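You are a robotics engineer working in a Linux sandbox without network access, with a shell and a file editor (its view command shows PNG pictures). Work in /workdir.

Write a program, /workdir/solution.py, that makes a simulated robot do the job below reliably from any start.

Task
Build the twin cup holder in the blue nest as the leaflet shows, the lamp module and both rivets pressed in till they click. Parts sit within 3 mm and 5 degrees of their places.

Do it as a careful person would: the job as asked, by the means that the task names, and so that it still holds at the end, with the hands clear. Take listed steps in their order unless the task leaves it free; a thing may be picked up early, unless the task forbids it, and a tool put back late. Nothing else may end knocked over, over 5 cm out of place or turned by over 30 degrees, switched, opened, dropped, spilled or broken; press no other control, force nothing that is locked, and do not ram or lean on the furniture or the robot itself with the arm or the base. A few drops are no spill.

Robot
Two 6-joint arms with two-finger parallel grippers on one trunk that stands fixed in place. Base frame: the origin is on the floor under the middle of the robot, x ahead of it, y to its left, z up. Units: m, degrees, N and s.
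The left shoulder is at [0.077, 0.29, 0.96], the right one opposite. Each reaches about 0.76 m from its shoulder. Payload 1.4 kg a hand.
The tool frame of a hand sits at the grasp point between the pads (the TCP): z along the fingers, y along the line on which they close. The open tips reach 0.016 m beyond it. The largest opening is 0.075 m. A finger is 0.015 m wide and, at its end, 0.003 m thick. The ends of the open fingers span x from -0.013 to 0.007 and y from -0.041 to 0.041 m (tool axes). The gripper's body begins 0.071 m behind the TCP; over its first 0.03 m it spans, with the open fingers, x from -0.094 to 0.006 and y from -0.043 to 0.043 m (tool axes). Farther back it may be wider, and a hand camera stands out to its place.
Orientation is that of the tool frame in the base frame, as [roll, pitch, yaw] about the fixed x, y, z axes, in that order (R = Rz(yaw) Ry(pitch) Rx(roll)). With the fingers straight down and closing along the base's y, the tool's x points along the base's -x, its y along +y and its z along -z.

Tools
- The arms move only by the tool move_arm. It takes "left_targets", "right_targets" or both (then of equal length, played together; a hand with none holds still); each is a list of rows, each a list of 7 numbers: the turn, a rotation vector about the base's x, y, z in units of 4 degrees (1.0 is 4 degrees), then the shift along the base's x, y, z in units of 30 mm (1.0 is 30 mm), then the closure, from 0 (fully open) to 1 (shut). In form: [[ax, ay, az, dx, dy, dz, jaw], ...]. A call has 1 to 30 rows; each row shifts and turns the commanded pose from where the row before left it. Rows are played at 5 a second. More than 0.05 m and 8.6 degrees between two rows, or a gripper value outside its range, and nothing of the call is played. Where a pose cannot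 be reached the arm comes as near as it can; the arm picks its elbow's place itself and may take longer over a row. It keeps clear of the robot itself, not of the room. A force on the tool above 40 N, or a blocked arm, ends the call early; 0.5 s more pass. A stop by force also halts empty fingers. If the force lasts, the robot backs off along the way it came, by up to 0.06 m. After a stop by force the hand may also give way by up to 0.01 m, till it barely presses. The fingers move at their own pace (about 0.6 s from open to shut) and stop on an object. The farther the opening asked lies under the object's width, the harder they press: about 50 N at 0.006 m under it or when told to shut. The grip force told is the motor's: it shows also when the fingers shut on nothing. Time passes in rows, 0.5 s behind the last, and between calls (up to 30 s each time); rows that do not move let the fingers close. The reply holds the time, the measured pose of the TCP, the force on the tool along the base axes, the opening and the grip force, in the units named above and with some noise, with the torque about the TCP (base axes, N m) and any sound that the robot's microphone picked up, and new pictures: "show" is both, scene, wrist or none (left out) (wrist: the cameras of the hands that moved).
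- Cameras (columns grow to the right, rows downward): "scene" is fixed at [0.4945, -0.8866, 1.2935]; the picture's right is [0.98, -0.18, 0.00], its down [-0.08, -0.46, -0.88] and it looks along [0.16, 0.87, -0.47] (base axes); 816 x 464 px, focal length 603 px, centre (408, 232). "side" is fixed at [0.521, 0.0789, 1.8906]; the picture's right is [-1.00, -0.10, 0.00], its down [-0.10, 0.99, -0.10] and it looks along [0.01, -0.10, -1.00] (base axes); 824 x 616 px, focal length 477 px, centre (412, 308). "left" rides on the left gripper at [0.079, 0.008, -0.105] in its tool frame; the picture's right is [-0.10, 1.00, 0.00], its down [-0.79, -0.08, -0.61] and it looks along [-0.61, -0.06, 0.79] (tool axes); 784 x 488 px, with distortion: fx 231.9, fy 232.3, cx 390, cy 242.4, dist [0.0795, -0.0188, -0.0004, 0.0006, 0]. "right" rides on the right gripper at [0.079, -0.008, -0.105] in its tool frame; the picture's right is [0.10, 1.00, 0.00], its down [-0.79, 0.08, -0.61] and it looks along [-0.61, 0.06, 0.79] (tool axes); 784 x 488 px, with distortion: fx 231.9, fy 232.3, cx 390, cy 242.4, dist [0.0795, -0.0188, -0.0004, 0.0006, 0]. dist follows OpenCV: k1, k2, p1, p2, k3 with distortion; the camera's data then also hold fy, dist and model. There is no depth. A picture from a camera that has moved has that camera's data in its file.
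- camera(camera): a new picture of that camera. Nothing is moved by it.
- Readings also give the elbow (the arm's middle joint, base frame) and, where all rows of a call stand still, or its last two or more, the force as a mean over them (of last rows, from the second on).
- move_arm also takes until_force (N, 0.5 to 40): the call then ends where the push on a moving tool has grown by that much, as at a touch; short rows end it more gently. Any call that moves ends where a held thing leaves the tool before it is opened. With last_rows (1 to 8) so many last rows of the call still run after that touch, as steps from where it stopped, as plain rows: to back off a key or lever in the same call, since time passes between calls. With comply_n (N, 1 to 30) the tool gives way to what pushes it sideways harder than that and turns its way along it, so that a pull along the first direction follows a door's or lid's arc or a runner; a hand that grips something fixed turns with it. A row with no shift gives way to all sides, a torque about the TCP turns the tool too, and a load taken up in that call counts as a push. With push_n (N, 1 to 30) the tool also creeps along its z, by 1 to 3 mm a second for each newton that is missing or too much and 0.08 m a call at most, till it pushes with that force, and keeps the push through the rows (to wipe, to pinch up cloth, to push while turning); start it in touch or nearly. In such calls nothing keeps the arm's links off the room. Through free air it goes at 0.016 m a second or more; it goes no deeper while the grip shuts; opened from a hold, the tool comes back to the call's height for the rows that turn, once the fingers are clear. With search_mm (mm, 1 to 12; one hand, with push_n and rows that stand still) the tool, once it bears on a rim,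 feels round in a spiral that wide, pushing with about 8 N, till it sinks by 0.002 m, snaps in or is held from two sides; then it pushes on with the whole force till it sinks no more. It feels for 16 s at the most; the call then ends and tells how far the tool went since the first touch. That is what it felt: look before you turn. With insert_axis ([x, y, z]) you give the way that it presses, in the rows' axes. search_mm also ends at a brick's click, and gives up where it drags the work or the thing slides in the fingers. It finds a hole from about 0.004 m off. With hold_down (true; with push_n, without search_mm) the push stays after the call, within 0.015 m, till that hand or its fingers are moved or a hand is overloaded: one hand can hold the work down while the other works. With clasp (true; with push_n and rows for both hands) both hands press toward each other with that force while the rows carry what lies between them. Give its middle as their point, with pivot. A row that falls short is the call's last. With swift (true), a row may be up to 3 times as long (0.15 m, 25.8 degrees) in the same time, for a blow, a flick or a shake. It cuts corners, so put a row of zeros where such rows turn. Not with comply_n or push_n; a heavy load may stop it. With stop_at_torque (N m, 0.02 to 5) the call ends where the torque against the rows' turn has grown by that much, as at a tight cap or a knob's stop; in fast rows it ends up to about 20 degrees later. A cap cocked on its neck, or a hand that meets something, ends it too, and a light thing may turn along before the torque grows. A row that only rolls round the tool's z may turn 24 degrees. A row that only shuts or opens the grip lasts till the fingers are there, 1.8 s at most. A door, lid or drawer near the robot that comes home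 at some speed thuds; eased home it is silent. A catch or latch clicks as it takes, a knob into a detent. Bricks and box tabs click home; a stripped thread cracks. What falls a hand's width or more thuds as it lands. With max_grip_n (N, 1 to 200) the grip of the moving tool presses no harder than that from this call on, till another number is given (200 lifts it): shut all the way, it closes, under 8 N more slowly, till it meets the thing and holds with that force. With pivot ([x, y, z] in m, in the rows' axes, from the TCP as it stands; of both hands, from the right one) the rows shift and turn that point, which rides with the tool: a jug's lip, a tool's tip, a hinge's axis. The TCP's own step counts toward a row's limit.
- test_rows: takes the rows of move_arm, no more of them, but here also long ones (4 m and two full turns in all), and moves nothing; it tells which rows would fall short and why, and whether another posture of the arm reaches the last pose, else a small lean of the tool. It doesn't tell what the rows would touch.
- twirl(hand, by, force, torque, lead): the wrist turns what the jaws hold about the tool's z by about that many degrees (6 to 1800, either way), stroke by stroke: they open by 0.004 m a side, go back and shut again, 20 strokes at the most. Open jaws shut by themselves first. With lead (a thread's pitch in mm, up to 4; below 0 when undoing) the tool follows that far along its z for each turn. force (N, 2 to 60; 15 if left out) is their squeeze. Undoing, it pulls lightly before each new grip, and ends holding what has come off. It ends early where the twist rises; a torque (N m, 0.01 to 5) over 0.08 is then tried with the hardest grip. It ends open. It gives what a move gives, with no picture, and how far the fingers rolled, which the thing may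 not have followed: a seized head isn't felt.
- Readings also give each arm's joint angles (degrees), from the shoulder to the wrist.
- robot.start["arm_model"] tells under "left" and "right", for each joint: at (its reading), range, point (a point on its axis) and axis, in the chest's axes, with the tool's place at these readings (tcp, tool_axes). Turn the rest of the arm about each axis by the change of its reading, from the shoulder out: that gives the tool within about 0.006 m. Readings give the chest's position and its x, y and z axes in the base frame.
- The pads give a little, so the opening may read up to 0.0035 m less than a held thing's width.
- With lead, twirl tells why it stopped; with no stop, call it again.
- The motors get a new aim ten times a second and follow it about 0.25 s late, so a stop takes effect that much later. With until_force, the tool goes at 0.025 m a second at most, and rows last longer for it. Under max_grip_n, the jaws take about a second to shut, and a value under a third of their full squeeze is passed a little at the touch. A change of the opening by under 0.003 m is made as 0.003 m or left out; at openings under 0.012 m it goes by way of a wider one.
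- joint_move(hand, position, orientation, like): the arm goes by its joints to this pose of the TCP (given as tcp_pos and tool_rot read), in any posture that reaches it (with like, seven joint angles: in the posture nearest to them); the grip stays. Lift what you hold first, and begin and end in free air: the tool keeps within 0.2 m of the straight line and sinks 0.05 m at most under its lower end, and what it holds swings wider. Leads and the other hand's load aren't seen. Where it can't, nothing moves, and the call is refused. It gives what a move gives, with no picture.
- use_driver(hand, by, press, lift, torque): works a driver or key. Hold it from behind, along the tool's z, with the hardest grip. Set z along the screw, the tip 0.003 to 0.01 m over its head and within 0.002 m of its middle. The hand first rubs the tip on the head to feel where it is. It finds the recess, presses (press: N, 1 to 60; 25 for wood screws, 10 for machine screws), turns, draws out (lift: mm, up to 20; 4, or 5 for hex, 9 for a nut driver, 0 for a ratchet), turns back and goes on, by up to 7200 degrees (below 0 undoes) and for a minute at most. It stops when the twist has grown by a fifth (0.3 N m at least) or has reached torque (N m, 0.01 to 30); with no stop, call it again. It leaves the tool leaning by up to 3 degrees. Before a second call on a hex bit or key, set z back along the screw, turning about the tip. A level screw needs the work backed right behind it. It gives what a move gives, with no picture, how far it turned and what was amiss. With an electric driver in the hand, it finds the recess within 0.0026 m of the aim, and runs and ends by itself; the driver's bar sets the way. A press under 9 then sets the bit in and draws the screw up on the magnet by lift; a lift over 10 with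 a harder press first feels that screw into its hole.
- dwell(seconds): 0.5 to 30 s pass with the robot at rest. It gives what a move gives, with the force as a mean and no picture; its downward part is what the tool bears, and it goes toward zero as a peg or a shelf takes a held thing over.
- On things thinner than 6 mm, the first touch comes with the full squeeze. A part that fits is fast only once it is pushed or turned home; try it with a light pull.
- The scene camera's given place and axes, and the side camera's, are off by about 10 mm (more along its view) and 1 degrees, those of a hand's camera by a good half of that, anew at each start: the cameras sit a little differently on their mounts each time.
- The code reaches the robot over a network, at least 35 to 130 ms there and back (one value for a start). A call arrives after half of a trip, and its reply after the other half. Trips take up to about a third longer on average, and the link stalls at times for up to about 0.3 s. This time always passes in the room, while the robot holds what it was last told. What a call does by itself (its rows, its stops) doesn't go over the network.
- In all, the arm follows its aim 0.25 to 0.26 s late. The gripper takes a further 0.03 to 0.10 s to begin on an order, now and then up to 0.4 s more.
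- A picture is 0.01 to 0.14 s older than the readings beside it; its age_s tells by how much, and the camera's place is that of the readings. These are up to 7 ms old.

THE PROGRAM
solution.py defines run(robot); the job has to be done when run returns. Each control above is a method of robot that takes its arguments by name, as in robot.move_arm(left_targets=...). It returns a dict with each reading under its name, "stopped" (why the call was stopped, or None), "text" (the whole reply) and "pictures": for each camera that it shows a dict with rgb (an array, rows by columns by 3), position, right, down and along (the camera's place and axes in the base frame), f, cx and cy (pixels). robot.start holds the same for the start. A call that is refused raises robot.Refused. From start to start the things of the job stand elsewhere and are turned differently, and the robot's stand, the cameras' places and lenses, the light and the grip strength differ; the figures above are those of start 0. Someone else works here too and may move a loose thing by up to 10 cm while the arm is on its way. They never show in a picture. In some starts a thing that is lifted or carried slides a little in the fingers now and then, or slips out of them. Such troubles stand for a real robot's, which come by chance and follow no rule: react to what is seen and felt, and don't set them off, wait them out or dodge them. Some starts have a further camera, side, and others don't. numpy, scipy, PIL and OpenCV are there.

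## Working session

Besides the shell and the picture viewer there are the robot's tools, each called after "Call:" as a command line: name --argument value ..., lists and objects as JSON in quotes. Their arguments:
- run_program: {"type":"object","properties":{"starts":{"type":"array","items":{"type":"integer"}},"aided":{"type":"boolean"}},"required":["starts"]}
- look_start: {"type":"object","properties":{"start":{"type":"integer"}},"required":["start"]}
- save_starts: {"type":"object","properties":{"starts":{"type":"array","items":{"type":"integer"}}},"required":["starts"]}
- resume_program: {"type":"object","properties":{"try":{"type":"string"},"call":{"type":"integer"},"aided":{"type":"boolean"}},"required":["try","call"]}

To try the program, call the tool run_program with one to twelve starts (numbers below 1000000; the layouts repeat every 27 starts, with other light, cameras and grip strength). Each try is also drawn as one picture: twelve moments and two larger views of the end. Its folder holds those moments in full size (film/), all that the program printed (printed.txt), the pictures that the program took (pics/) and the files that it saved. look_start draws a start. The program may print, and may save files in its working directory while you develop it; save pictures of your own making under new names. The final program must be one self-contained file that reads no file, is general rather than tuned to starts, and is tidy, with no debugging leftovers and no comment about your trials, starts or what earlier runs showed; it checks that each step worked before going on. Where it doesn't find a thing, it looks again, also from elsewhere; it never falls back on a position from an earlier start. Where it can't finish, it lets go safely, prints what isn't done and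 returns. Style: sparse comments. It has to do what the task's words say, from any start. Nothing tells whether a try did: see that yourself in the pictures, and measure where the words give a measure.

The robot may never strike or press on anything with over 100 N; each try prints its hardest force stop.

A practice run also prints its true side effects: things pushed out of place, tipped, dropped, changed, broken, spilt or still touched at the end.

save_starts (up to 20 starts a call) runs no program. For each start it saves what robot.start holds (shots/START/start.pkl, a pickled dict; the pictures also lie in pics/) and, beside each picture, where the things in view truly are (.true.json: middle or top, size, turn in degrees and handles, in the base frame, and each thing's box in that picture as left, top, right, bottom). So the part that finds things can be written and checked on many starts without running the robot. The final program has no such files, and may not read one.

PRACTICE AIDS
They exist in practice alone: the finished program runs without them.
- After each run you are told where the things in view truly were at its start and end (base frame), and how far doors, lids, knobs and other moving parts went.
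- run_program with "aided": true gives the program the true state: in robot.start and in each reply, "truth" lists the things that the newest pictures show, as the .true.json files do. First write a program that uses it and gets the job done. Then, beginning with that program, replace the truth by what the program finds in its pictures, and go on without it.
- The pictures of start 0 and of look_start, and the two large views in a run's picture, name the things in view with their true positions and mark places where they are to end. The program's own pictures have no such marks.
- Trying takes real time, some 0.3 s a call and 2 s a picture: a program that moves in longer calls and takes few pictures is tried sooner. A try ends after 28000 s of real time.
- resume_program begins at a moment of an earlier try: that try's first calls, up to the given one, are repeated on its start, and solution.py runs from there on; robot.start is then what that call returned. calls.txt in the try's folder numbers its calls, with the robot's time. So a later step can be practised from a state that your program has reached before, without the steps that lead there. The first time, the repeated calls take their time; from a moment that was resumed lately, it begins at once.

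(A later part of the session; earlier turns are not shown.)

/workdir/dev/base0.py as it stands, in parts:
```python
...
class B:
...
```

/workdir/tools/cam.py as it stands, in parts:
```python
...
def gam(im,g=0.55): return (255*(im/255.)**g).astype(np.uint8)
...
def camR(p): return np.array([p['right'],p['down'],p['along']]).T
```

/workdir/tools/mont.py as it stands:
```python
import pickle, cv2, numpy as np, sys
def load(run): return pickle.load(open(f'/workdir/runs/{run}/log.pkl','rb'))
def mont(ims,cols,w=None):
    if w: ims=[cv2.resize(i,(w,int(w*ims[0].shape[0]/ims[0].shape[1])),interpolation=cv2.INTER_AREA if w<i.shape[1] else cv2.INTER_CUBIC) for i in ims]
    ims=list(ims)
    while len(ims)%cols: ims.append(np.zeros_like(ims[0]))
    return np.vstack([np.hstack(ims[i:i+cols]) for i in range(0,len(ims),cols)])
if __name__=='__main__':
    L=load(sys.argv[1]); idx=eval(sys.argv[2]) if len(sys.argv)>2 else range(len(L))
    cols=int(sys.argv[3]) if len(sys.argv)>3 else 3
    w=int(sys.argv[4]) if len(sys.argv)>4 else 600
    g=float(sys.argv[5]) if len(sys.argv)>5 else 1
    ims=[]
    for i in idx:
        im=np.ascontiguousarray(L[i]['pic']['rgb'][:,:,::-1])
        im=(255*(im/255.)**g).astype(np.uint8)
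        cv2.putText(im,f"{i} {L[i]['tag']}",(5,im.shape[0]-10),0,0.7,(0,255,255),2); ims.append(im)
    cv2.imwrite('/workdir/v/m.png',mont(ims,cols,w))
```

```bash
cd /workdir; mkdir -p src; cat > src/a_geom.py <<'E'
import cv2
import numpy as np
from scipy.spatial import ConvexHull
from scipy.spatial.transform import Rotation

MM = 1e-3
DEG = np.pi / 180
UP = np.array([0.0, 0.0, 1.0])


def pose(p=(0, 0, 0), turn=(0, 0, 0)):
    """4x4 pose from a place and a rotation vector in radians."""
    T = np.eye(4)
    T[:3, :3] = Rotation.from_rotvec(turn).as_matrix()
    T[:3, 3] = p
    return T


def place(x=0.0, y=0.0, z=0.0, yaw=0.0):
    """Upright pose from millimetres and degrees."""
    return pose(np.array([x, y, z]) * MM, (0, 0, yaw * DEG))


def inv(T):
    out = np.eye(4)
    out[:3, :3] = T[:3, :3].T
    out[:3, 3] = -T[:3, :3].T @ T[:3, 3]
    return out


def apply(T, points):
    return np.asarray(points) @ T[:3, :3].T + T[:3, 3]


def turn_of(R):
    return Rotation.from_matrix(R[:3, :3]).as_rotvec()


def twist(T):
    return np.r_[T[:3, 3], turn_of(T)]


def yaw_of(T):
    return np.arctan2(T[1, 0], T[0, 0]) / DEG


def norm(v):
    return np.linalg.norm(v, axis=-1)


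def unit(v):
    return v / np.maximum(norm(v), 1e-12)[..., None]


def spread(shift, turn):
    """Covariance of a pose from standard deviations in millimetres and degrees."""
    return np.diag(np.r_[np.broadcast_to(shift, 3) * MM, np.broadcast_to(turn, 3) * DEG] ** 2 + 1e-14)


class Mesh:
    """Coloured triangles of a part, entered in millimetres."""

    def __init__(self):
        self.V, self.F, self.colour, self.at = np.zeros((0, 3)), [], [], np.eye(4)

    def add(self, points, faces, colour):
        self.F += [[i + len(self.V) for i in f] for f in faces]
        self.colour += [colour] * len(faces)
        self.V = np.vstack([self.V, apply(self.at, np.asarray(points, float) * MM)])

    def hull(self, points, colour):
        points = np.asarray(points, float)
        hull = ConvexHull(points)
        a, b, c = points[hull.simplices].transpose(1, 0, 2)
        flipped = (np.cross(b - a, c - a) * hull.equations[:, :3]).sum(1) < 0
        self.add(points, [f[::-1] if k else f for f, k in zip(hull.simplices, flipped)], colour)

    def block(self, levels, colour):
        """Convex solid through rectangles (x0, x1, y0, y1, z)."""
        self.hull([(x, y, z) for x0, x1, y0, y1, z in levels for x in (x0, x1) for y in (y0, y1)], colour)

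    def box(self, x0, x1, y0, y1, z0, z1, colour):
        self.block([(x0, x1, y0, y1, z0), (x0, x1, y0, y1, z1)], colour)

    def loft(self, rings, colour, closed=True):
        """Skin over counter-clockwise rings, listed up the outside and down the inside."""
        m, n = len(rings), len(rings[0])
        faces = []
        for k in range(m):
            for i in range(n if closed else n - 1):
                a, b, c, d = k * n + i, k * n + (i + 1) % n, (k + 1) % m * n + (i + 1) % n, (k + 1) % m * n + i
                faces += [(a, b, c), (a, c, d)]
        if not closed:
            for k in range(1, m - 1):
                faces += [(0, k * n, k * n + n), (n - 1, k * n + 2 * n - 1, k * n + n - 1)]
        self.add(np.vstack(rings), faces, colour)

    def lathe(self, profile, colour, x=0.0, y=0.0, n=20, arc=None):
        a = np.arange(n) * 2 * np.pi / n if arc is None else np.linspace(arc[0], arc[1], n) * DEG
        self.loft([np.c_[x + r * np.cos(a), y + r * np.sin(a), np.full(n, z)] for r, z in profile],
                  colour, arc is None)

    def done(self):
        """Finds the face normals, and the edges with the normals on either side."""
        F, colour = np.array(self.F), np.array(self.colour, float)
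        a, b, c = self.V[F].transpose(1, 0, 2)
        N = np.cross(b - a, c - a)
        keep = norm(N) > 1e-11
        self.F, self.colour, self.N = F[keep], colour[keep], unit(N[keep])
        sides = {}
        for k, f in enumerate(self.F):
            for i in range(3):
                sides.setdefault((min(f[i - 1], f[i]), max(f[i - 1], f[i])), []).append(k)
        edges = np.array([(*e, *ks) for e, ks in sides.items() if len(ks) == 2])
        bend = (self.N[edges[:, 2]] * self.N[edges[:, 3]]).sum(1)
        self.edges, self.sharp = edges[bend < 0.9999], bend[bend < 0.9999] < 0.88
        return self


class Node:
    """A frame that rides on its parent, with its uncertainty and perhaps a shape."""

    def __init__(self, name, parent=None, local=None, cov=None, mesh=None):
        self.name, self.parent, self.mesh, self.cov = name, parent, mesh, cov
        self.local = np.eye(4) if local is None else local

    @property
    def T(self):
        return self.local if self.parent is None else self.parent.T @ self.local

    def rides_on(self, other):
        return self is other or (self.parent is not None and self.parent.rides_on(other))

    def hang_on(self, parent, cov):
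        self.local = self.T if parent is None else inv(parent.T) @ self.T
        self.parent, self.cov = parent, cov
E
cat > src/c_vision.py <<'E'


class View:
    """One picture with its lens; `node` is the frame of its camera."""

    def __init__(self, picture, node):
        self.node = node
        self.rgb = picture["rgb"]
        self.image = cv2.GaussianBlur(self.rgb.astype(np.float32), (0, 0), 0.6)
        self.f = np.array([picture["f"], picture.get("fy", picture["f"])], float)
        self.centre = np.array([picture["cx"], picture["cy"]], float) - PIXEL_CENTRE
        self.dist = np.array(picture.get("dist", np.zeros(5)), float)
        self.size = np.array(self.rgb.shape[1::-1])

    def project(self, X):
        """Pixels of points in the camera's frame; far off for those outside the view."""
        x, y = np.moveaxis(X[..., :2] / np.maximum(X[..., 2:], 1e-4), -1, 0)
        k1, k2, p1, p2, k3 = self.dist
        r2 = np.minimum(x * x + y * y, 4.5)
        s = 1 + r2 * (k1 + r2 * (k2 + r2 * k3))
        return np.stack([x * s + 2 * p1 * x * y * (r2 < 4.5) + p2 * (r2 + 2 * x * x) * (r2 < 4.5),
                         y * s + 2 * p2 * x * y * (r2 < 4.5) + p1 * (r2 + 2 * y * y) * (r2 < 4.5)],
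                        -1) * self.f + self.centre

    def slope(self, X):
        """Change of the pixel with the point, as (points, 2, 3)."""
        uv = self.project(X)
        return np.stack([(self.project(X + e) - uv) * 1e6 for e in np.eye(3) * 1e-6], -1)

    def rays(self, uv):
        K = np.array([[self.f[0], 0, self.centre[0]], [0, self.f[1], self.centre[1]], [0, 0, 1]])
        flat = cv2.undistortPoints(np.asarray(uv, float).reshape(-1, 1, 2), K, self.dist)[:, 0]
        return np.c_[flat, np.ones(len(flat))]

    def inside(self, uv, margin=3):
        return ((uv > margin) & (uv < self.size - 1 - margin)).all(-1)

    def colours(self, uv):
        uv = uv.astype(np.float32)
        return cv2.remap(self.image, uv[..., 0], uv[..., 1], cv2.INTER_CUBIC, borderMode=cv2.BORDER_REPLICATE)


class Caster:
    """Casts a camera's rays at the modelled bodies."""

    def __init__(self, view, bodies):
        self.camera = view.node.T
        corners, colours, owners = [], [], []
        for k, body in enumerate(bodies):
            mesh, T = body.mesh, body.T
            tri = apply(inv(self.camera) @ T, mesh.V)[mesh.F]
            front = (np.linalg.det(tri) < -1e-15) & (tri[:, :, 2].max(1) > 0.005)
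            light = SIDE_LIGHT + (1 - SIDE_LIGHT) * np.clip(mesh.N[front] @ T[2, :3], -0.2, 1)
            corners.append(tri[front])
            colours.append(mesh.colour[front] * light[:, None])
            owners.append(np.full(front.sum(), k))
        tri, self.colour, self.owner = np.vstack(corners), np.vstack(colours), np.concatenate(owners)
        self.solve = np.linalg.inv(tri.transpose(0, 2, 1))
        flat = tri[:, :, :2] / np.maximum(tri[:, :, 2:], 1e-4)
        behind = (tri[:, :, 2].min(1) < 0.005)[:, None]
        self.low, self.high = np.where(behind, -9, flat.min(1)), np.where(behind, 9, flat.max(1))

    def __call__(self, rays):
        """Depth, expected colour and body index (-1 for none) along each ray."""
        rays = rays / rays[:, 2:]
        nearness, face = np.zeros(len(rays)), np.full(len(rays), -1)
        cell = np.floor(rays[:, :2] * 6).astype(int) @ [1000, 1]
        for c in np.unique(cell):
            i = np.flatnonzero(cell == c)
            near = np.flatnonzero(((self.low <= rays[i, :2].max(0)) & (self.high >= rays[i, :2].min(0))).all(1))
            if len(near):
                a, b, c = (rays[i] @ self.solve[near, k].T for k in range(3))
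                w = (a + b + c) * ((a >= 0) & (b >= 0) & (c >= 0))
                nearness[i] = w.max(1)
                face[i] = np.where(nearness[i] > 0, near[w.argmax(1)], -1)
        way = rays @ self.camera[:3, :3].T
        reach = (TABLE_Z - self.camera[2, 3]) / np.minimum(way[:, 2], -1e-6)
        colour = np.where((reach * norm(way) < 2.0)[:, None], WOOD, WALL).astype(float)
        face[(nearness * reach < 1) & (reach > 0)] = -1
        colour[face >= 0] = self.colour[face[face >= 0]]
        return 1 / np.maximum(nearness, 1e-3), colour, np.where(face >= 0, self.owner[face], -1)


class Outline:
    """Points on the visible edges of the wanted bodies, with the colours expected on both sides."""

    def __init__(self, view, bodies, wanted, gap=3.0):
        self.view, self.bodies = view, wanted
        to_camera = inv(view.node.T)
        found = []
        for k, body in enumerate(wanted):
            mesh, T = body.mesh, to_camera @ body.T
            V, N = apply(T, mesh.V), mesh.N @ T[:3, :3].T
            a, b, f, g = mesh.edges.T
            one, two = (N[f] * V[a]).sum(1) < 0, (N[g] * V[a]).sum(1) < 0
            use = np.flatnonzero((one != two) | (one & mesh.sharp))
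            a, b = a[use], b[use]
            span = norm(np.cross(unit(V[a]), unit(V[b]))) + 2.0 * ((V[a] * V[b]).sum(1) < 0)
            count = np.floor(span * view.f[0] * 1.2 / gap + 0.6).astype(int)
            edge = np.repeat(np.arange(len(a)), count)
            t = ((np.arange(len(edge)) - np.repeat(np.cumsum(count) - count, count) + 0.5) / count[edge])[:, None]
            a, b = a[edge], b[edge]
            found.append(np.c_[V[a] * (1 - t) + V[b] * t, unit(V[b] - V[a]), mesh.V[a] * (1 - t) + mesh.V[b] * t,
                               np.full(len(a), k), a, b, t])
        found = np.vstack(found)
        found = found[(found[:, 2] > 0.015) & view.inside(view.project(found[:, :3]))]
        cast = Caster(view, bodies)
        found = found[cast(found[:, :3])[0] > found[:, 2] - 0.4 * MM]
        X = found[:, :3]
        slope = view.slope(X)
        along = unit(np.einsum("nij,nj->ni", slope, found[:, 3:6]))
        normal = np.c_[-along[:, 1], along[:, 0]]
        step = np.c_[np.linalg.solve(slope[:, :, :2], normal[:, :, None])[:, :, 0], np.zeros(len(X))]
        far_a, near_a, near_b, far_b = np.split(cast(np.vstack([X + s * step for s in (-2.2, -0.6, 0.6, 2.2)]))[1], 4)
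        contrast = norm(near_b - near_a)
        crowded = (norm(far_a - near_a) + norm(far_b - near_b)) / np.maximum(contrast, 1)
        keep = contrast > 0.2 * np.maximum(norm(near_a), norm(near_b))
        self.point, self.body, self.source = found[keep, 6:9], found[keep, 9].astype(int), found[keep, 10:]
        self.normal, self.before, self.after = normal[keep], near_a[keep], near_b[keep]
        self.trust = 1 / (1 + 2 * crowded[keep] ** 2)

    def world(self):
        T = np.array([body.T for body in self.bodies])[self.body]
        return np.einsum("nij,nj->ni", T[:, :3, :3], self.point) + T[:, :3, 3]

    def pixels(self):
        return self.view.project(apply(inv(self.view.node.T), self.world()))

    def response(self, offsets):
        """How well each offset along the normals looks like the expected edge (0 to 1), and the gradient there."""
        line = self.pixels()[:, None] + self.normal[:, None] * offsets[None, :, None]
        side = (self.normal[:, ::-1] * [0.7, -0.7])[:, None]
        profile = (self.view.colours(line + side) + self.view.colours(line - side)) / 2
        n = max(1, int(round(1.5 / (offsets[1] - offsets[0]))))
        padded = np.pad(profile, ((0, 0), (n, n), (0, 0)), mode="edge")
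        before, after = padded[:, :-2 * n], padded[:, 2 * n:]
        expected = unit(self.after - self.before)[:, None]
        rise = ((after - before) * expected).sum(-1)
        level = np.maximum(norm(after), norm(before)) + 12
        wanted = norm(self.after - self.before) / (np.maximum(norm(self.after), norm(self.before)) + 12)
        strength = np.clip(rise / level / (0.5 * wanted[:, None]), 0, 1)
        hue = sum(norm(seen / (norm(seen)[..., None] + 25) - (due / (norm(due)[:, None] + 25))[:, None]
                       * (norm(seen) / (norm(seen) + 25) * (norm(due)[:, None] + 25) / norm(due)[:, None])[..., None])
                  ** 2 for seen, due in ((before, self.before), (after, self.after)))
        gradient = np.gradient((profile * expected).sum(-1), axis=1)
        return strength * (rise / (norm(after - before) + 1)).clip(0) ** 2 / (1 + hue / 0.04), gradient

    def match(self, reach):
        """Looks along the normals for the edges; sets where each was seen and its weight."""
        if not len(self.point):
            self.seen, self.quality, self.offset = np.zeros((0, 2)), np.zeros(0), np.zeros(0)
            return
        offsets = np.arange(-reach - 2, reach + 2.01, 0.5)
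        score, g = self.response(offsets)
        peak = np.zeros(g.shape, bool)
        peak[:, 1:-1] = (g[:, 1:-1] > g[:, :-2]) & (g[:, 1:-1] >= g[:, 2:])
        score = score * (peak & (np.abs(offsets) <= reach))
        rows = np.arange(len(g))
        best = (score * np.exp(-(offsets / reach) ** 2)).argmax(1).clip(1, len(offsets) - 2)
        a, b, c = g[rows, best - 1], g[rows, best], g[rows, best + 1]
        self.offset = offsets[best] + 0.25 * ((a - c) / np.minimum(a - 2 * b + c, -1e-6)).clip(-1, 1)
        self.seen = self.pixels() + self.normal * self.offset[:, None]
        self.quality = np.where(score[rows, best] > 0.15, score[rows, best], 0)

    def residual(self):
        return ((self.seen - self.pixels()) * self.normal).sum(1)

    def jacobian(self, free):
        camera, X = self.view.node.T, self.world()
        push = np.einsum("ni,nij->nj", self.normal, self.view.slope(apply(inv(camera), X))) @ camera[:3, :3].T
        columns = []
        for node in free:
            sign = np.array([float(body.rides_on(node)) for body in self.bodies])[self.body]
            T = node.T
            columns.append(np.c_[push @ T[:3, :3], np.cross(X - T[:3, 3], push) @ T[:3, :3]]
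                           * (sign - self.view.node.rides_on(node))[:, None])
        return np.hstack(columns)

    def agreement(self, body):
        """Count of the body's expected edge points, and of those that were seen in place."""
        mine = self.body == self.bodies.index(body)
        hit = (self.quality > 0.2) & (np.abs(self.residual()) < 1.0)
        return self.trust[mine].sum(), self.trust[mine & hit].sum()


def refine(shots, bodies, free, means, reaches=(8, 5, 3, 2, 1.5)):
    """Moves the free nodes till the outlines lie on the pictures' edges.

    shots lists (view, wanted bodies); means are the nodes' prior poses. Returns outlines and covariance.
    """
    prior = np.zeros((6 * len(free),) * 2)
    for k, node in enumerate(free):
        prior[6 * k:6 * k + 6, 6 * k:6 * k + 6] = np.linalg.inv(node.cov)
    outlines, drawn = [None] * len(shots), [None] * len(shots)
    for reach in reaches:
        for k, (view, wanted) in enumerate(shots):
            if drawn[k] is None or (len(drawn[k]) and np.percentile(norm(outlines[k].pixels() - drawn[k]), 95) > 1.5):
                outlines[k] = Outline(view, bodies, wanted)
                drawn[k] = outlines[k].pixels()
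            outlines[k].match(reach)
        for _ in range(3):
            H = prior.copy()
            g = -prior @ np.concatenate([twist(inv(mean) @ node.local) for node, mean in zip(free, means)])
            for outline in outlines:
                J, r = outline.jacobian(free), outline.residual()
                scale = 0.3 * reach
                w = outline.quality * outline.trust / (1 + (r / scale) ** 2) ** 2 / (EDGE_NOISE ** 2 + 0.3 * scale ** 2)
                H += J.T @ (J * w[:, None])
                g += J.T @ (w * r)
            for node, step in zip(free, np.linalg.solve(H, g).reshape(-1, 6)):
                node.local = node.local @ pose(step[:3], step[3:])
    return outlines, np.linalg.inv(H)


def sweep(shots, bodies, node, trials, blur=2):
    """Sets the node to that of the trial offsets (poses in its own frame) at which most edges fit."""
    scores = np.zeros(len(trials))
    start = node.T
    moves = start @ np.array(trials) @ inv(start)
    total = 1e-9
    for view, wanted in shots:
        outline = Outline(view, bodies, wanted, gap=5.0)
        if not len(outline.point):
            continue
        X, here, to_camera = outline.world(), outline.pixels(), inv(view.node.T)
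        sign = np.array([float(body.rides_on(node)) for body in wanted])[outline.body] - view.node.rides_on(node)
        use = np.flatnonzero(sign != 0)
        use = use[::len(use) // 500 + 1]
        if not len(use):
            continue
        relative = to_camera @ (np.linalg.inv(moves) if view.node.rides_on(node) else moves)
        uv = view.project(np.einsum("kij,nj->kni", relative[:, :3, :3], X[use]) + relative[:, None, :3, 3])
        normal, expected = outline.normal[use], unit(outline.after - outline.before)[use]
        soft = cv2.GaussianBlur(view.image, (0, 0), blur)
        before, after = (cv2.remap(soft, *np.moveaxis((uv + s * normal).astype(np.float32), -1, 0), cv2.INTER_LINEAR)
                         for s in (-blur, blur))
        rise = ((after - before) * expected).sum(-1)
        fit = np.tanh(4 * rise / (np.maximum(norm(after), norm(before)) + 20)) * np.abs(rise) / (norm(after - before) + 1)
        scores += (fit * view.inside(uv)) @ outline.trust[use]
        total += outline.trust[use].sum()
    node.local = node.local @ trials[scores.argmax()]
    return scores.max() / total


def grid(**axes):
    """Trial poses over the named axes (x, y, z in mm; roll, pitch, yaw in degrees), each as (limit, step)."""
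    values = [np.arange(-axes[k][0], axes[k][0] + 1e-6, axes[k][1]) if k in axes else [0.0]
              for k in ("x", "y", "z", "roll", "pitch", "yaw")]
    values = np.stack(np.meshgrid(*values), -1).reshape(-1, 6)
    trials = np.tile(np.eye(4), (len(values), 1, 1))
    trials[:, :3, :3], trials[:, :3, 3] = Rotation.from_rotvec(values[:, 3:] * DEG).as_matrix(), values[:, :3] * MM
    return trials
E
cat > dev/pmodels.py <<'E'
# parametric models for measuring
TABLE_Z=0.74; PIXEL_CENTRE=0.5; SIDE_LIGHT=0.42; EDGE_NOISE=1.0
WOOD=(200,160,115); WALL=(100,88,78)
BLACK=(42,42,44); TRAY=(128,136,124); BLUE=(20,70,160); WHITE=(220,212,208); GREY=(140,135,136); ORANGE=(200,85,45); GREEN=(60,140,70); MAT=(100,96,96); GRIP=(60,55,50)
P=dict(hc=55,hri=39,hro=42,hz=55,hfloor=3,px=58,pw=13.2,pt=2.2,pz=15,win=7.5,wz=28,bx=47,bw=13.5,bz=30,sx=9,sy=5,sz=43,
 ox=38,orr=7,ori=4,oz=64,qx=36,qy=95,qr=4.5,qz=64,qz0=30,pinr=2.5,pinz=73,
 tx0=-245,tx1=68,ty=135,
 fw=10,ft=4.8,fz=43.5,fc=1.5,nw=5,nx=17.2,nz0=12,nz1=22,nz2=25,nz3=37,nx3=9,fz0=-10.3,
 lx=14,ly=8.5,lz=9.5,rr=42,rri=38,rz0=7,rz1=16,vr=8,vz=10,vc=1,
 mr=37.5,mz=3,mx=22,mt=2.2,mw=8,mh=24,
 ax=61,ay=119,ar=20,ah=38.5,ahc=55,az0=7,az1=15,ac=1.5,aox=38,aor=4,
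 nr=42.5,nc=1.5,nd=8,ncc=55)
def housing(P):
    g=type('G',(),P);m=Mesh();half=np.degrees(np.arcsin(g.win/g.hri))
    for s in(0,180):
        for a in(90,210,330):
            m.at=place(yaw=s)@place(y=g.hc,yaw=a)
            m.lathe([(g.hro,g.wz),(g.hro,g.hz),(g.hri,g.hz),(g.hri,g.wz)],BLACK,n=13,arc=(half,120-half))
            m.box(g.px-g.pt,g.px,-g.pw,g.pw,g.pz,g.hz,BLACK)
            for k in(-1,1): m.box(g.hri-0.5,g.px,k*(g.pw-g.pt),k*g.pw,g.pz,g.hz,BLACK)
            m.box(g.hri+1,g.px,-g.pw,g.pw,g.pz,g.pz+2,BLACK)
        m.at=place(yaw=s)
        m.lathe([(0,0),(g.hro,0),(g.hro,g.wz),(g.hri,g.wz),(g.hri,g.hfloor),(0,g.hfloor)],BLACK,y=g.hc,n=42)
        m.box(g.sx,g.bx,-g.bw,g.bw,g.bz,g.hz,BLACK)
        m.box(-g.sx,g.sx,g.sy,g.bw,g.bz,g.hz,BLACK)
        m.lathe([(g.orr,g.hz),(g.orr,g.oz),(g.ori,g.oz),(g.ori,g.hz)],BLACK,x=g.ox,n=16)
        for k in(-1,1): m.lathe([(0,g.qz0),(g.qr,g.qz0),(g.qr,g.qz),(0,g.qz)],BLACK,x=k*g.qx,y=g.qy,n=14)
        m.lathe([(0,g.qz),(g.pinr,g.qz),(g.pinr,g.pinz-1.5),(g.pinr-1.2,g.pinz),(0,g.pinz)],BLACK,x=-g.qx,y=g.qy,n=14)
    m.box(-g.sx,g.sx,-g.sy,g.sy,g.bz,g.sz,BLACK)
    return m.done()
def tray(P):
    g=type('G',(),P);m=Mesh();m.box(g.tx0,g.tx1,-g.ty,g.ty,-22,0,TRAY);return m.done()
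def finger(P):
    g=type('G',(),P);m=Mesh();c=g.fc
    m.block([(-g.ft+c,g.ft-c,-g.fw+c,g.fw-c,0),(-g.ft,g.ft,-g.fw,g.fw,c),(-g.ft,g.ft,-g.fw,g.fw,g.fz-c),(-g.ft+c,g.ft-c,-g.fw+c,g.fw-c,g.fz)],GREY)
    m.hull([(-x,y,z) for y in(-g.nw,g.nw) for x,z in((g.ft,g.nz0),(g.nx,g.nz1),(g.nx,g.nz2),(g.nx3,g.nz3),(g.ft,g.nz3+.01))],ORANGE)
    return m.done()
def lamp(P):
    g=type('G',(),P);m=Mesh();m.box(-g.lx,g.lx,-g.ly,g.ly,0,g.lz,GREEN);return m.done()
def ring(P):
    g=type('G',(),P);m=Mesh();m.lathe([(g.rr,g.rz0),(g.rr,g.rz1),(g.rri,g.rz1),(g.rri,g.rz0)],WHITE,n=48);return m.done()
def rivet(P):
    g=type('G',(),P);m=Mesh();m.lathe([(0,0),(g.vr,0),(g.vr,g.vz-g.vc),(g.vr-g.vc,g.vz),(0,g.vz)],BLACK);return m.done()
def mat(P):
    g=type('G',(),P);m=Mesh();m.lathe([(0,0),(g.mr,0),(g.mr,g.mz),(0,g.mz)],MAT,n=48);m.box(g.mx-g.mt,g.mx+g.mt,-g.mw,g.mw,g.mz,g.mh,MAT);return m.done()
def half_outline(hx,hy,r,c):
    a=np.linspace(0,90,7)*DEG
    pts=[(x,0) for x in np.linspace(-hx,hx,12)[:-1]]+[(hx,y) for y in np.linspace(0,hy-r,8)[:-1]]
    pts+=list(zip(hx-r+r*np.cos(a),hy-r+r*np.sin(a)))+[(x,hy) for x in np.linspace(hx-r,r-hx,8)[1:-1]]+list(zip(r-hx-r*np.sin(a),hy-r+r*np.cos(a)))+[(-hx,y) for y in np.linspace(hy-r,0,8)[1:-1]]
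    pts=np.array(pts);b=np.arctan2(pts[0,1]-c,pts[0,0])+np.arange(len(pts))*2*np.pi/len(pts)
    return (lambda z:np.c_[pts,np.full(len(pts),z)]),(lambda r,z:np.c_[r*np.cos(b),c+r*np.sin(b),np.full(len(b),z)])
def plate(P):
    g=type('G',(),P);m=Mesh();o,h=half_outline(g.ax,g.ay,g.ar,g.ahc)
    for s in(0,180):
        m.at=place(yaw=s)
        m.loft([o(g.az0),o(g.az1),h(g.ah+g.ac,g.az1),h(g.ah,g.az1-g.ac),h(g.ah,g.az0)],WHITE)
        m.lathe([(0,g.az1),(g.aor,g.az1),(g.aor,g.az1+.05),(0,g.az1+.05)],(80,80,80),x=g.aox,n=14)
    return m.done()
def nest(P):
    g=type('G',(),P);m=Mesh();o,h=half_outline(62,125,0.01,g.ncc)
    for s in(0,180):
        m.at=place(yaw=s)
        m.loft([o(0),o(18),h(g.nr+g.nc,18),h(g.nr,18-g.nc),h(g.nr,18-g.nd),h(0,18-g.nd),h(0,0)],BLUE)
    return m.done()
E
cat > tools/dv.py <<'E'
import sys; sys.path.insert(0,'/workdir/tools')
from cam import *
import time
for f in('src/a_geom.py','dev/pmodels.py','src/c_vision.py'): exec(open('/workdir/'+f).read())
def camT(p):
    T=np.eye(4);u,_,v=np.linalg.svd(camR(p));T[:3,:3]=u@v;T[:3,3]=p['position'];return T
def draw(view,outl,k=2,g=0.6,crop=None):
    im=cv2.resize(gam(np.ascontiguousarray(view.rgb[:,:,::-1]),g),None,fx=k,fy=k,interpolation=cv2.INTER_CUBIC)
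    for o in outl:
        uv=o.pixels();ok=(o.quality>0.2)&(np.abs(o.residual())<1) if hasattr(o,'quality') else np.zeros(len(uv),bool)
        for (u,v),q in zip(uv,ok): cv2.circle(im,(int((u+.5)*k*16-8),int((v+.5)*k*16-8)),12 if k<3 else 20,(0,255,0) if q else (0,0,255),-1,cv2.LINE_AA,4)
    if crop: im=im[crop[1]*k:crop[3]*k,crop[0]*k:crop[2]*k]
    return im
def kit(P,side,T):
    tr=Node('tray',None,T,spread((5,5,0),(0,0,1)),tray(P));B=[tr];tr.gen=tray
    def add(gen,x,y,z=0):
        n=Node(gen.__name__,tr,place(x,y,z),None,gen(P));n.gen=gen;B.append(n)
    add(housing if side=='left' else plate,0,0)
    add(ring,-134,-24);add(rivet,-134,-110);add(mat,-134,87)
    for y in(-20,35,90): add(finger,-220,y,-10.3)
    if side=='right': add(lamp,-220,-85)
    return B
E
cat > tools/fit1.py <<'E'
from dv import *
L=load('005_start11')
KL=kit(P,'left',place(576,273,762,-8));KR=kit(P,'right',place(597,-303,762,1))
ims=[];S=[]
for i,l in enumerate(L):
    if i in(13,14): continue
    K=KL if l['cam']=='left' else KR
    n=Node('cam',None,camT(l['pic']),spread(10,4));v=View(l['pic'],n);mean=n.local.copy()
    v.image[215:]=0
    t=time.time()
    s=sweep([(v,K)],K,n,grid(roll=(7,1),pitch=(7,1),yaw=(6,2)),3)
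    s=sweep([(v,K)],K,n,grid(x=(12,4),y=(12,4),z=(12,4),roll=(2,1),pitch=(2,1)),2)
    o,C=refine([(v,K)],K,[n],[mean],(10,8,6,5,4,3,2))
    d=twist(inv(mean)@n.local)
    print(i,round(s,2),(d[:3]*1000).round(1),(d[3:]/DEG).round(1),len(o[0].point),np.mean((o[0].quality>.2)&(abs(o[0].residual())<1)).round(2),round(time.time()-t,1))
    ims.append(draw(v,o,1,crop=(100,0,700,240)));S.append((i,n.local))
pickle.dump(S,open('/tmp/cams.pkl','wb'))
cv2.imwrite('/workdir/v/m.png',mont(ims[:24],3))
E
cd tools; python3 fit1.py
```

```text
0 0.46 [ 0.6 -2.4 -0.1] [-3.8  0.3 -0.1] 1087 0.46 1.8
1 0.51 [ 1.6 -4.6 -1.8] [-3.2 -2.   1.7] 898 0.49 1.5
2 0.38 [-3.9  0.1  7. ] [-0.4  2.1  2.6] 1553 0.38 2.3
3 0.43 [-0.8 -0.4  6.9] [-0.5  1.8  2.3] 1327 0.45 1.6
4 0.47 [-4.8  1.8  2.9] [-2.1  1.3  3.9] 926 0.52 1.1
5 0.56 [-1.7 -5.1  0.2] [-3.8  0.5  0.5] 817 0.57 1.1
6 0.41 [-2.7 -0.6  5. ] [-0.2  1.3  2.8] 1836 0.37 1.6
7 0.37 [4.  8.1 3.3] [-0.3 -1.5  4.5] 1245 0.36 1.8
8 0.47 [0.4 7.8 4.4] [ 0.  -0.1  4.3] 771 0.41 1.8
9 0.57 [ 0.6 -5.1  0.5] [-3.7 -0.1 -0.2] 1094 0.46 1.4
10 0.46 [-5.8  6.1  8.8] [1.2 3.  2.5] 1149 0.39 1.6
11 0.4 [-1.9 -0.6 -3.1] [-1.8  3.4  2.1] 433 0.35 1.2
12 0.39 [-3.5  8.1  3.3] [ 0.6  1.  -1.4] 1358 0.33 1.9
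15 0.27 [ 1.9 -6.8  6.1] [-7.4 -0.9  4.4] 1183 0.25 1.6
16 0.26 [5.  5.8 6.7] [ 0.5 -0.8 -0. ] 1262 0.5 1.8
17 0.14 [ 0.8 15.2  5.1] [2.1 0.1 2.1] 1523 0.18 2.0
18 0.33 [4.7 5.3 5. ] [ 0.6 -1.3  1.3] 1322 0.47 1.6
19 0.38 [ 8.  -1.7 -0.1] [-3.1 -2.5  2.3] 544 0.43 1.2
20 0.32 [ 3.3  3.  -0.7] [-1.6  0.2  1.4] 722 0.27 1.5
21 0.17 [ 5.9 -2.2  4.7] [-3.6 -0.5  1.6] 1131 0.21 1.3
22 0.23 [ 8.9  4.4 -1.1] [-5.1 -3.   6.2] 1194 0.16 1.4
23 0.37 [5.7 4.1 7.8] [ 0.5 -0.7  1.1] 1183 0.44 1.4
24 0.4 [1.6 1.6 4.3] [-0.7  0.   2. ] 1076 0.38 1.3
25 0.3 [4.6 6.2 6.5] [ 0.  -1.1  1.8] 925 0.44 1.3
26 0.41 [0.7 1.1 0.5] [-2.5 -0.2  1.4] 830 0.41 2.1
27 0.37 [2.4 5.6 4.2] [ 1.1 -1.3  0.7] 580 0.55 1.2
28 0.45 [ 1.4 16.2  6.7] [ 2.4 -1.7  2.1] 582 0.41 1.4
29 0.33 [4.7 5.4 6.9] [-0.3 -1.3 -0.1] 1134 0.46 1.5
30 0.21 [-6.9  7.1  3.7] [-0.8 -0.3  4.2] 1324 0.23 1.6
31 0.44 [ 3.1 -1.5  3.2] [-3.4 -1.2  1.4] 595 0.38 1.5
32 0.39 [2.3 0.8 2.8] [-1.3 -0.2  1.7] 984 0.36 1.2
33 0.33 [2.9 4.4 5.4] [-0.3 -0.5  2.6] 853 0.4 1.2
```

View /workdir/v/m.png

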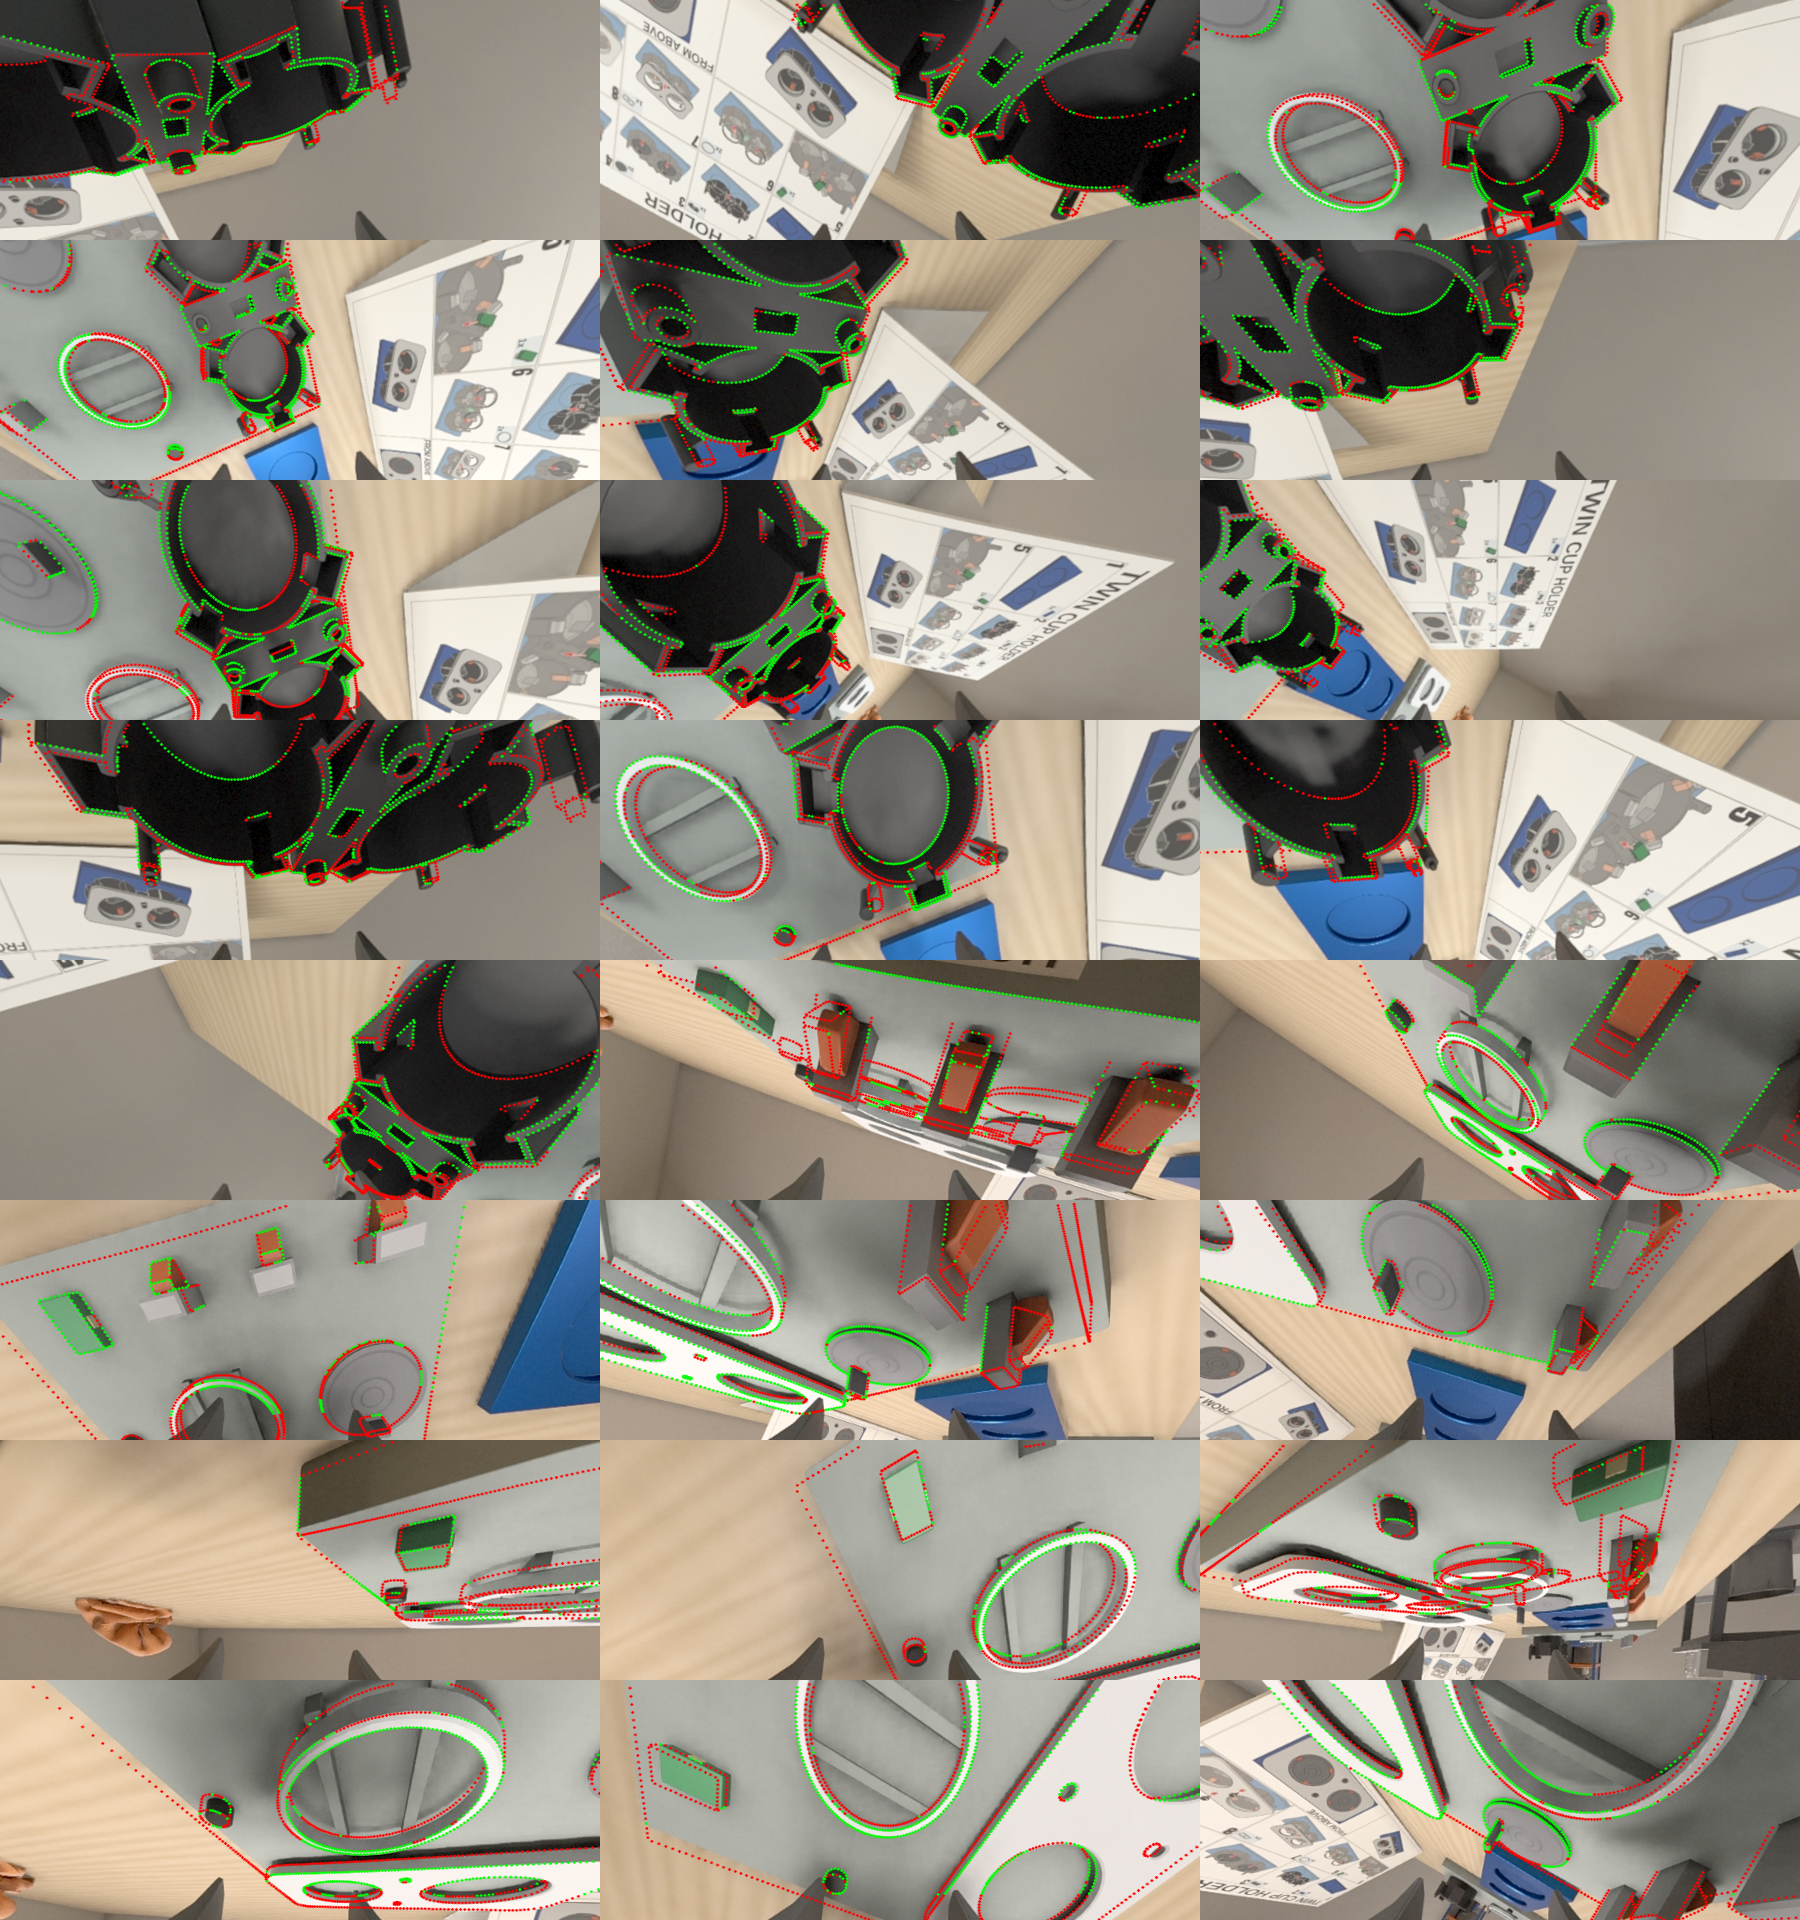

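```bash
cd /workdir; cat >> tools/dv.py <<'E'
def ba(shots,P,keys,sig,reaches,verbose=True,extra=()):
    """shots: (view,bodies,wanted,camera mean). Fits cameras + params (+extra nodes)."""
    P0=dict(P);allb=list({id(b):b for s in shots for b in s[1]}.values())
    nodes=[];means=[]
    for s in shots:
        if s[3] is not None and s[0].node not in nodes: nodes.append(s[0].node);means.append(s[3])
    for n,m in extra: nodes.append(n);means.append(m)
    nk=len(keys)
    for reach in reaches:
        gens={b.gen for b in allb if hasattr(b,'gen')};M={g:g(P) for g in gens}
        dV={g:np.zeros((nk,)+M[g].V.shape) for g in gens}
        for k,key in enumerate(keys):
            for g in gens:
                if key in g.__code__.co_names:
                    Q=dict(P);Q[key]+=.01;dV[g][k]=(g(Q).V-M[g].V)/.01
        for b in allb:
            if hasattr(b,'gen'): b.mesh=M[b.gen]
        D=[];outs=[]
        for v,B,W,mean in shots:
            o=Outline(v,B,W,gap=2.5);o.match(reach);outs.append(o)
            c=v.node.T;X=o.world()
            push=np.einsum("ni,nij->nj",o.normal,v.slope(apply(inv(c),X)))@c[:3,:3].T
            Jp=np.zeros((len(X),nk))
            for bi,b in enumerate(W):
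                if not hasattr(b,'gen'): continue
                m=o.body==bi;a_,b_,t=o.source[m].T;d=dV[b.gen][:,a_.astype(int)]*(1-t)[:,None]+dV[b.gen][:,b_.astype(int)]*t[:,None]
                Jp[m]=np.einsum('knj,nj->nk',d,push[m]@b.T[:3,:3])
            rel=[i for i,n in enumerate(nodes) if v.node.rides_on(n) or any(b.rides_on(n) for b in W)]
            idx=np.r_[np.arange(nk),*[nk+6*i+np.arange(6) for i in rel]]
            D.append((idx,np.c_[Jp,o.jacobian([nodes[i] for i in rel])],o.residual(),o.quality*o.trust))
        n=nk+6*len(nodes);H0=np.zeros((n,n));e0=np.zeros(n)
        H0[:nk,:nk]=np.eye(nk)/sig**2;e0[:nk]=[P[k]-P0[k] for k in keys]
        for i,(nd,m) in enumerate(zip(nodes,means)):
            s=slice(nk+6*i,nk+6*i+6);H0[s,s]=np.linalg.inv(nd.cov);e0[s]=twist(inv(m)@nd.local)
        x=np.zeros(n)
        for it in range(6):
            H=H0.copy();g=-H0@e0
            for idx,J,r,q in D:
                w=q/(1+((r-J@x[idx])/(0.35*reach))**2)**(1 if reach>3 else 2)
                H[np.ix_(idx,idx)]+=J.T@(J*w[:,None]);g[idx]+=J.T@(w*r)
            x=np.linalg.solve(H,g)
        for k,key in enumerate(keys): P[key]+=x[k]
        for i,nd in enumerate(nodes): s=x[nk+6*i:nk+6*i+6];nd.local=nd.local@pose(s[:3],s[3:])
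        r=np.concatenate([d[2][d[3]>.15] for d in D]);print(reach,'median',np.median(abs(r)).round(3),len(r),flush=True)
    sd=np.sqrt(np.diag(np.linalg.inv(H)))
    print(', '.join(f'{k}={P[k]:.2f}'+('?' if s>.3 else '') for k,s in zip(keys,sd)))
    return outs
E
cat > tools/fit2.py <<'E'
from dv import *
L=load('005_start11')
P.update(tx0=-256,ty=137,qx=39,qy=97,tx1=66,nz3=35.5,nz1=21,nz2=24)
KL=kit(P,'left',place(576,273,762,-8));KR=kit(P,'right',place(597,-303,762,1))
S=[]
for i,T in pickle.load(open('/tmp/cams.pkl','rb')):
    l=L[i];K=KL if l['cam']=='left' else KR
    n=Node('cam',None,T,spread(10,4));v=View(l['pic'],n);mean=camT(l['pic']);v.size[1]=212;v.i=i
    if i in(15,17,20,21,22,30):
        n.local=mean@pose((.003,.004,.005),(-.02,-.015,.03))
        s=sweep([(v,K)],K,n,grid(roll=(5,1),pitch=(5,1),yaw=(4,2)),3)
        s=sweep([(v,K)],K,n,grid(x=(8,4),y=(8,4),z=(8,4),roll=(2,1),pitch=(2,1)),2)
    o,C=refine([(v,K)],K,[n],[mean],(8,6,4))
    S.append((v,K,K,mean))
keys=[k for k in P if k not in('nr','nc','nd','ncc','fz0','pinz')]
outs=ba(S,P,keys,3,(8,6,5,4,4,3,3,2,2,1.5))
pickle.dump((P,[(s[0].i,s[0].node.local) for s in S]),open('/tmp/ba.pkl','wb'))
ims=[draw(s[0],[o],1,crop=(100,0,700,215)) for s,o in zip(S,outs)]
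cv2.imwrite('/workdir/v/m.png',mont([ims[i] for i in (0,1,2,9,10,11,13,14,15,16,17,18,19,20,21,25,26,27,28,29,30)],3))
E
cd tools; time python3 fit2.py
```

```text
8 median 0.909 28826
6 median 0.495 29621
5 median 0.362 29681
4 median 0.323 29448
4 median 0.298 29438
3 median 0.275 29051
3 median 0.227 29061
2 median 0.216 28465
2 median 0.203 28485
1.5 median 0.195 27976
hc=56.09, hri=39.14, hro=42.68, hz=57.73, hfloor=3.85, px=56.86, pw=13.37, pt=2.79, pz=20.79, win=6.45, wz=29.79, bx=46.93, bw=13.90, bz=40.01?, sx=9.35, sy=5.33, sz=45.14, ox=38.16, orr=6.84, ori=3.23, oz=67.13, qx=43.06, qy=97.17, qr=4.92, qz=67.32, qz0=30.61?, pinr=2.41, tx0=-251.97, tx1=63.85, ty=130.04, fw=9.97, ft=5.06, fz=44.16, fc=1.63, nw=5.40, nx=17.14, nz0=7.98?, nz1=21.71, nz2=21.78, nz3=32.00, nx3=9.20, lx=13.84, ly=8.78, lz=9.43, rr=42.65, rri=38.95, rz0=7.48, rz1=15.78, vr=7.96, vz=10.18, vc=1.07, mr=37.48, mz=4.12, mx=22.46, mt=2.19, mw=7.52, mh=23.39, ax=61.07, ay=119.06, ar=20.45, ah=39.51, ahc=56.01, az0=0.40, az1=14.99, ac=1.13, aox=38.05, aor=4.75
real	0m22.107s
user	0m24.213s
sys	0m0.572s
```

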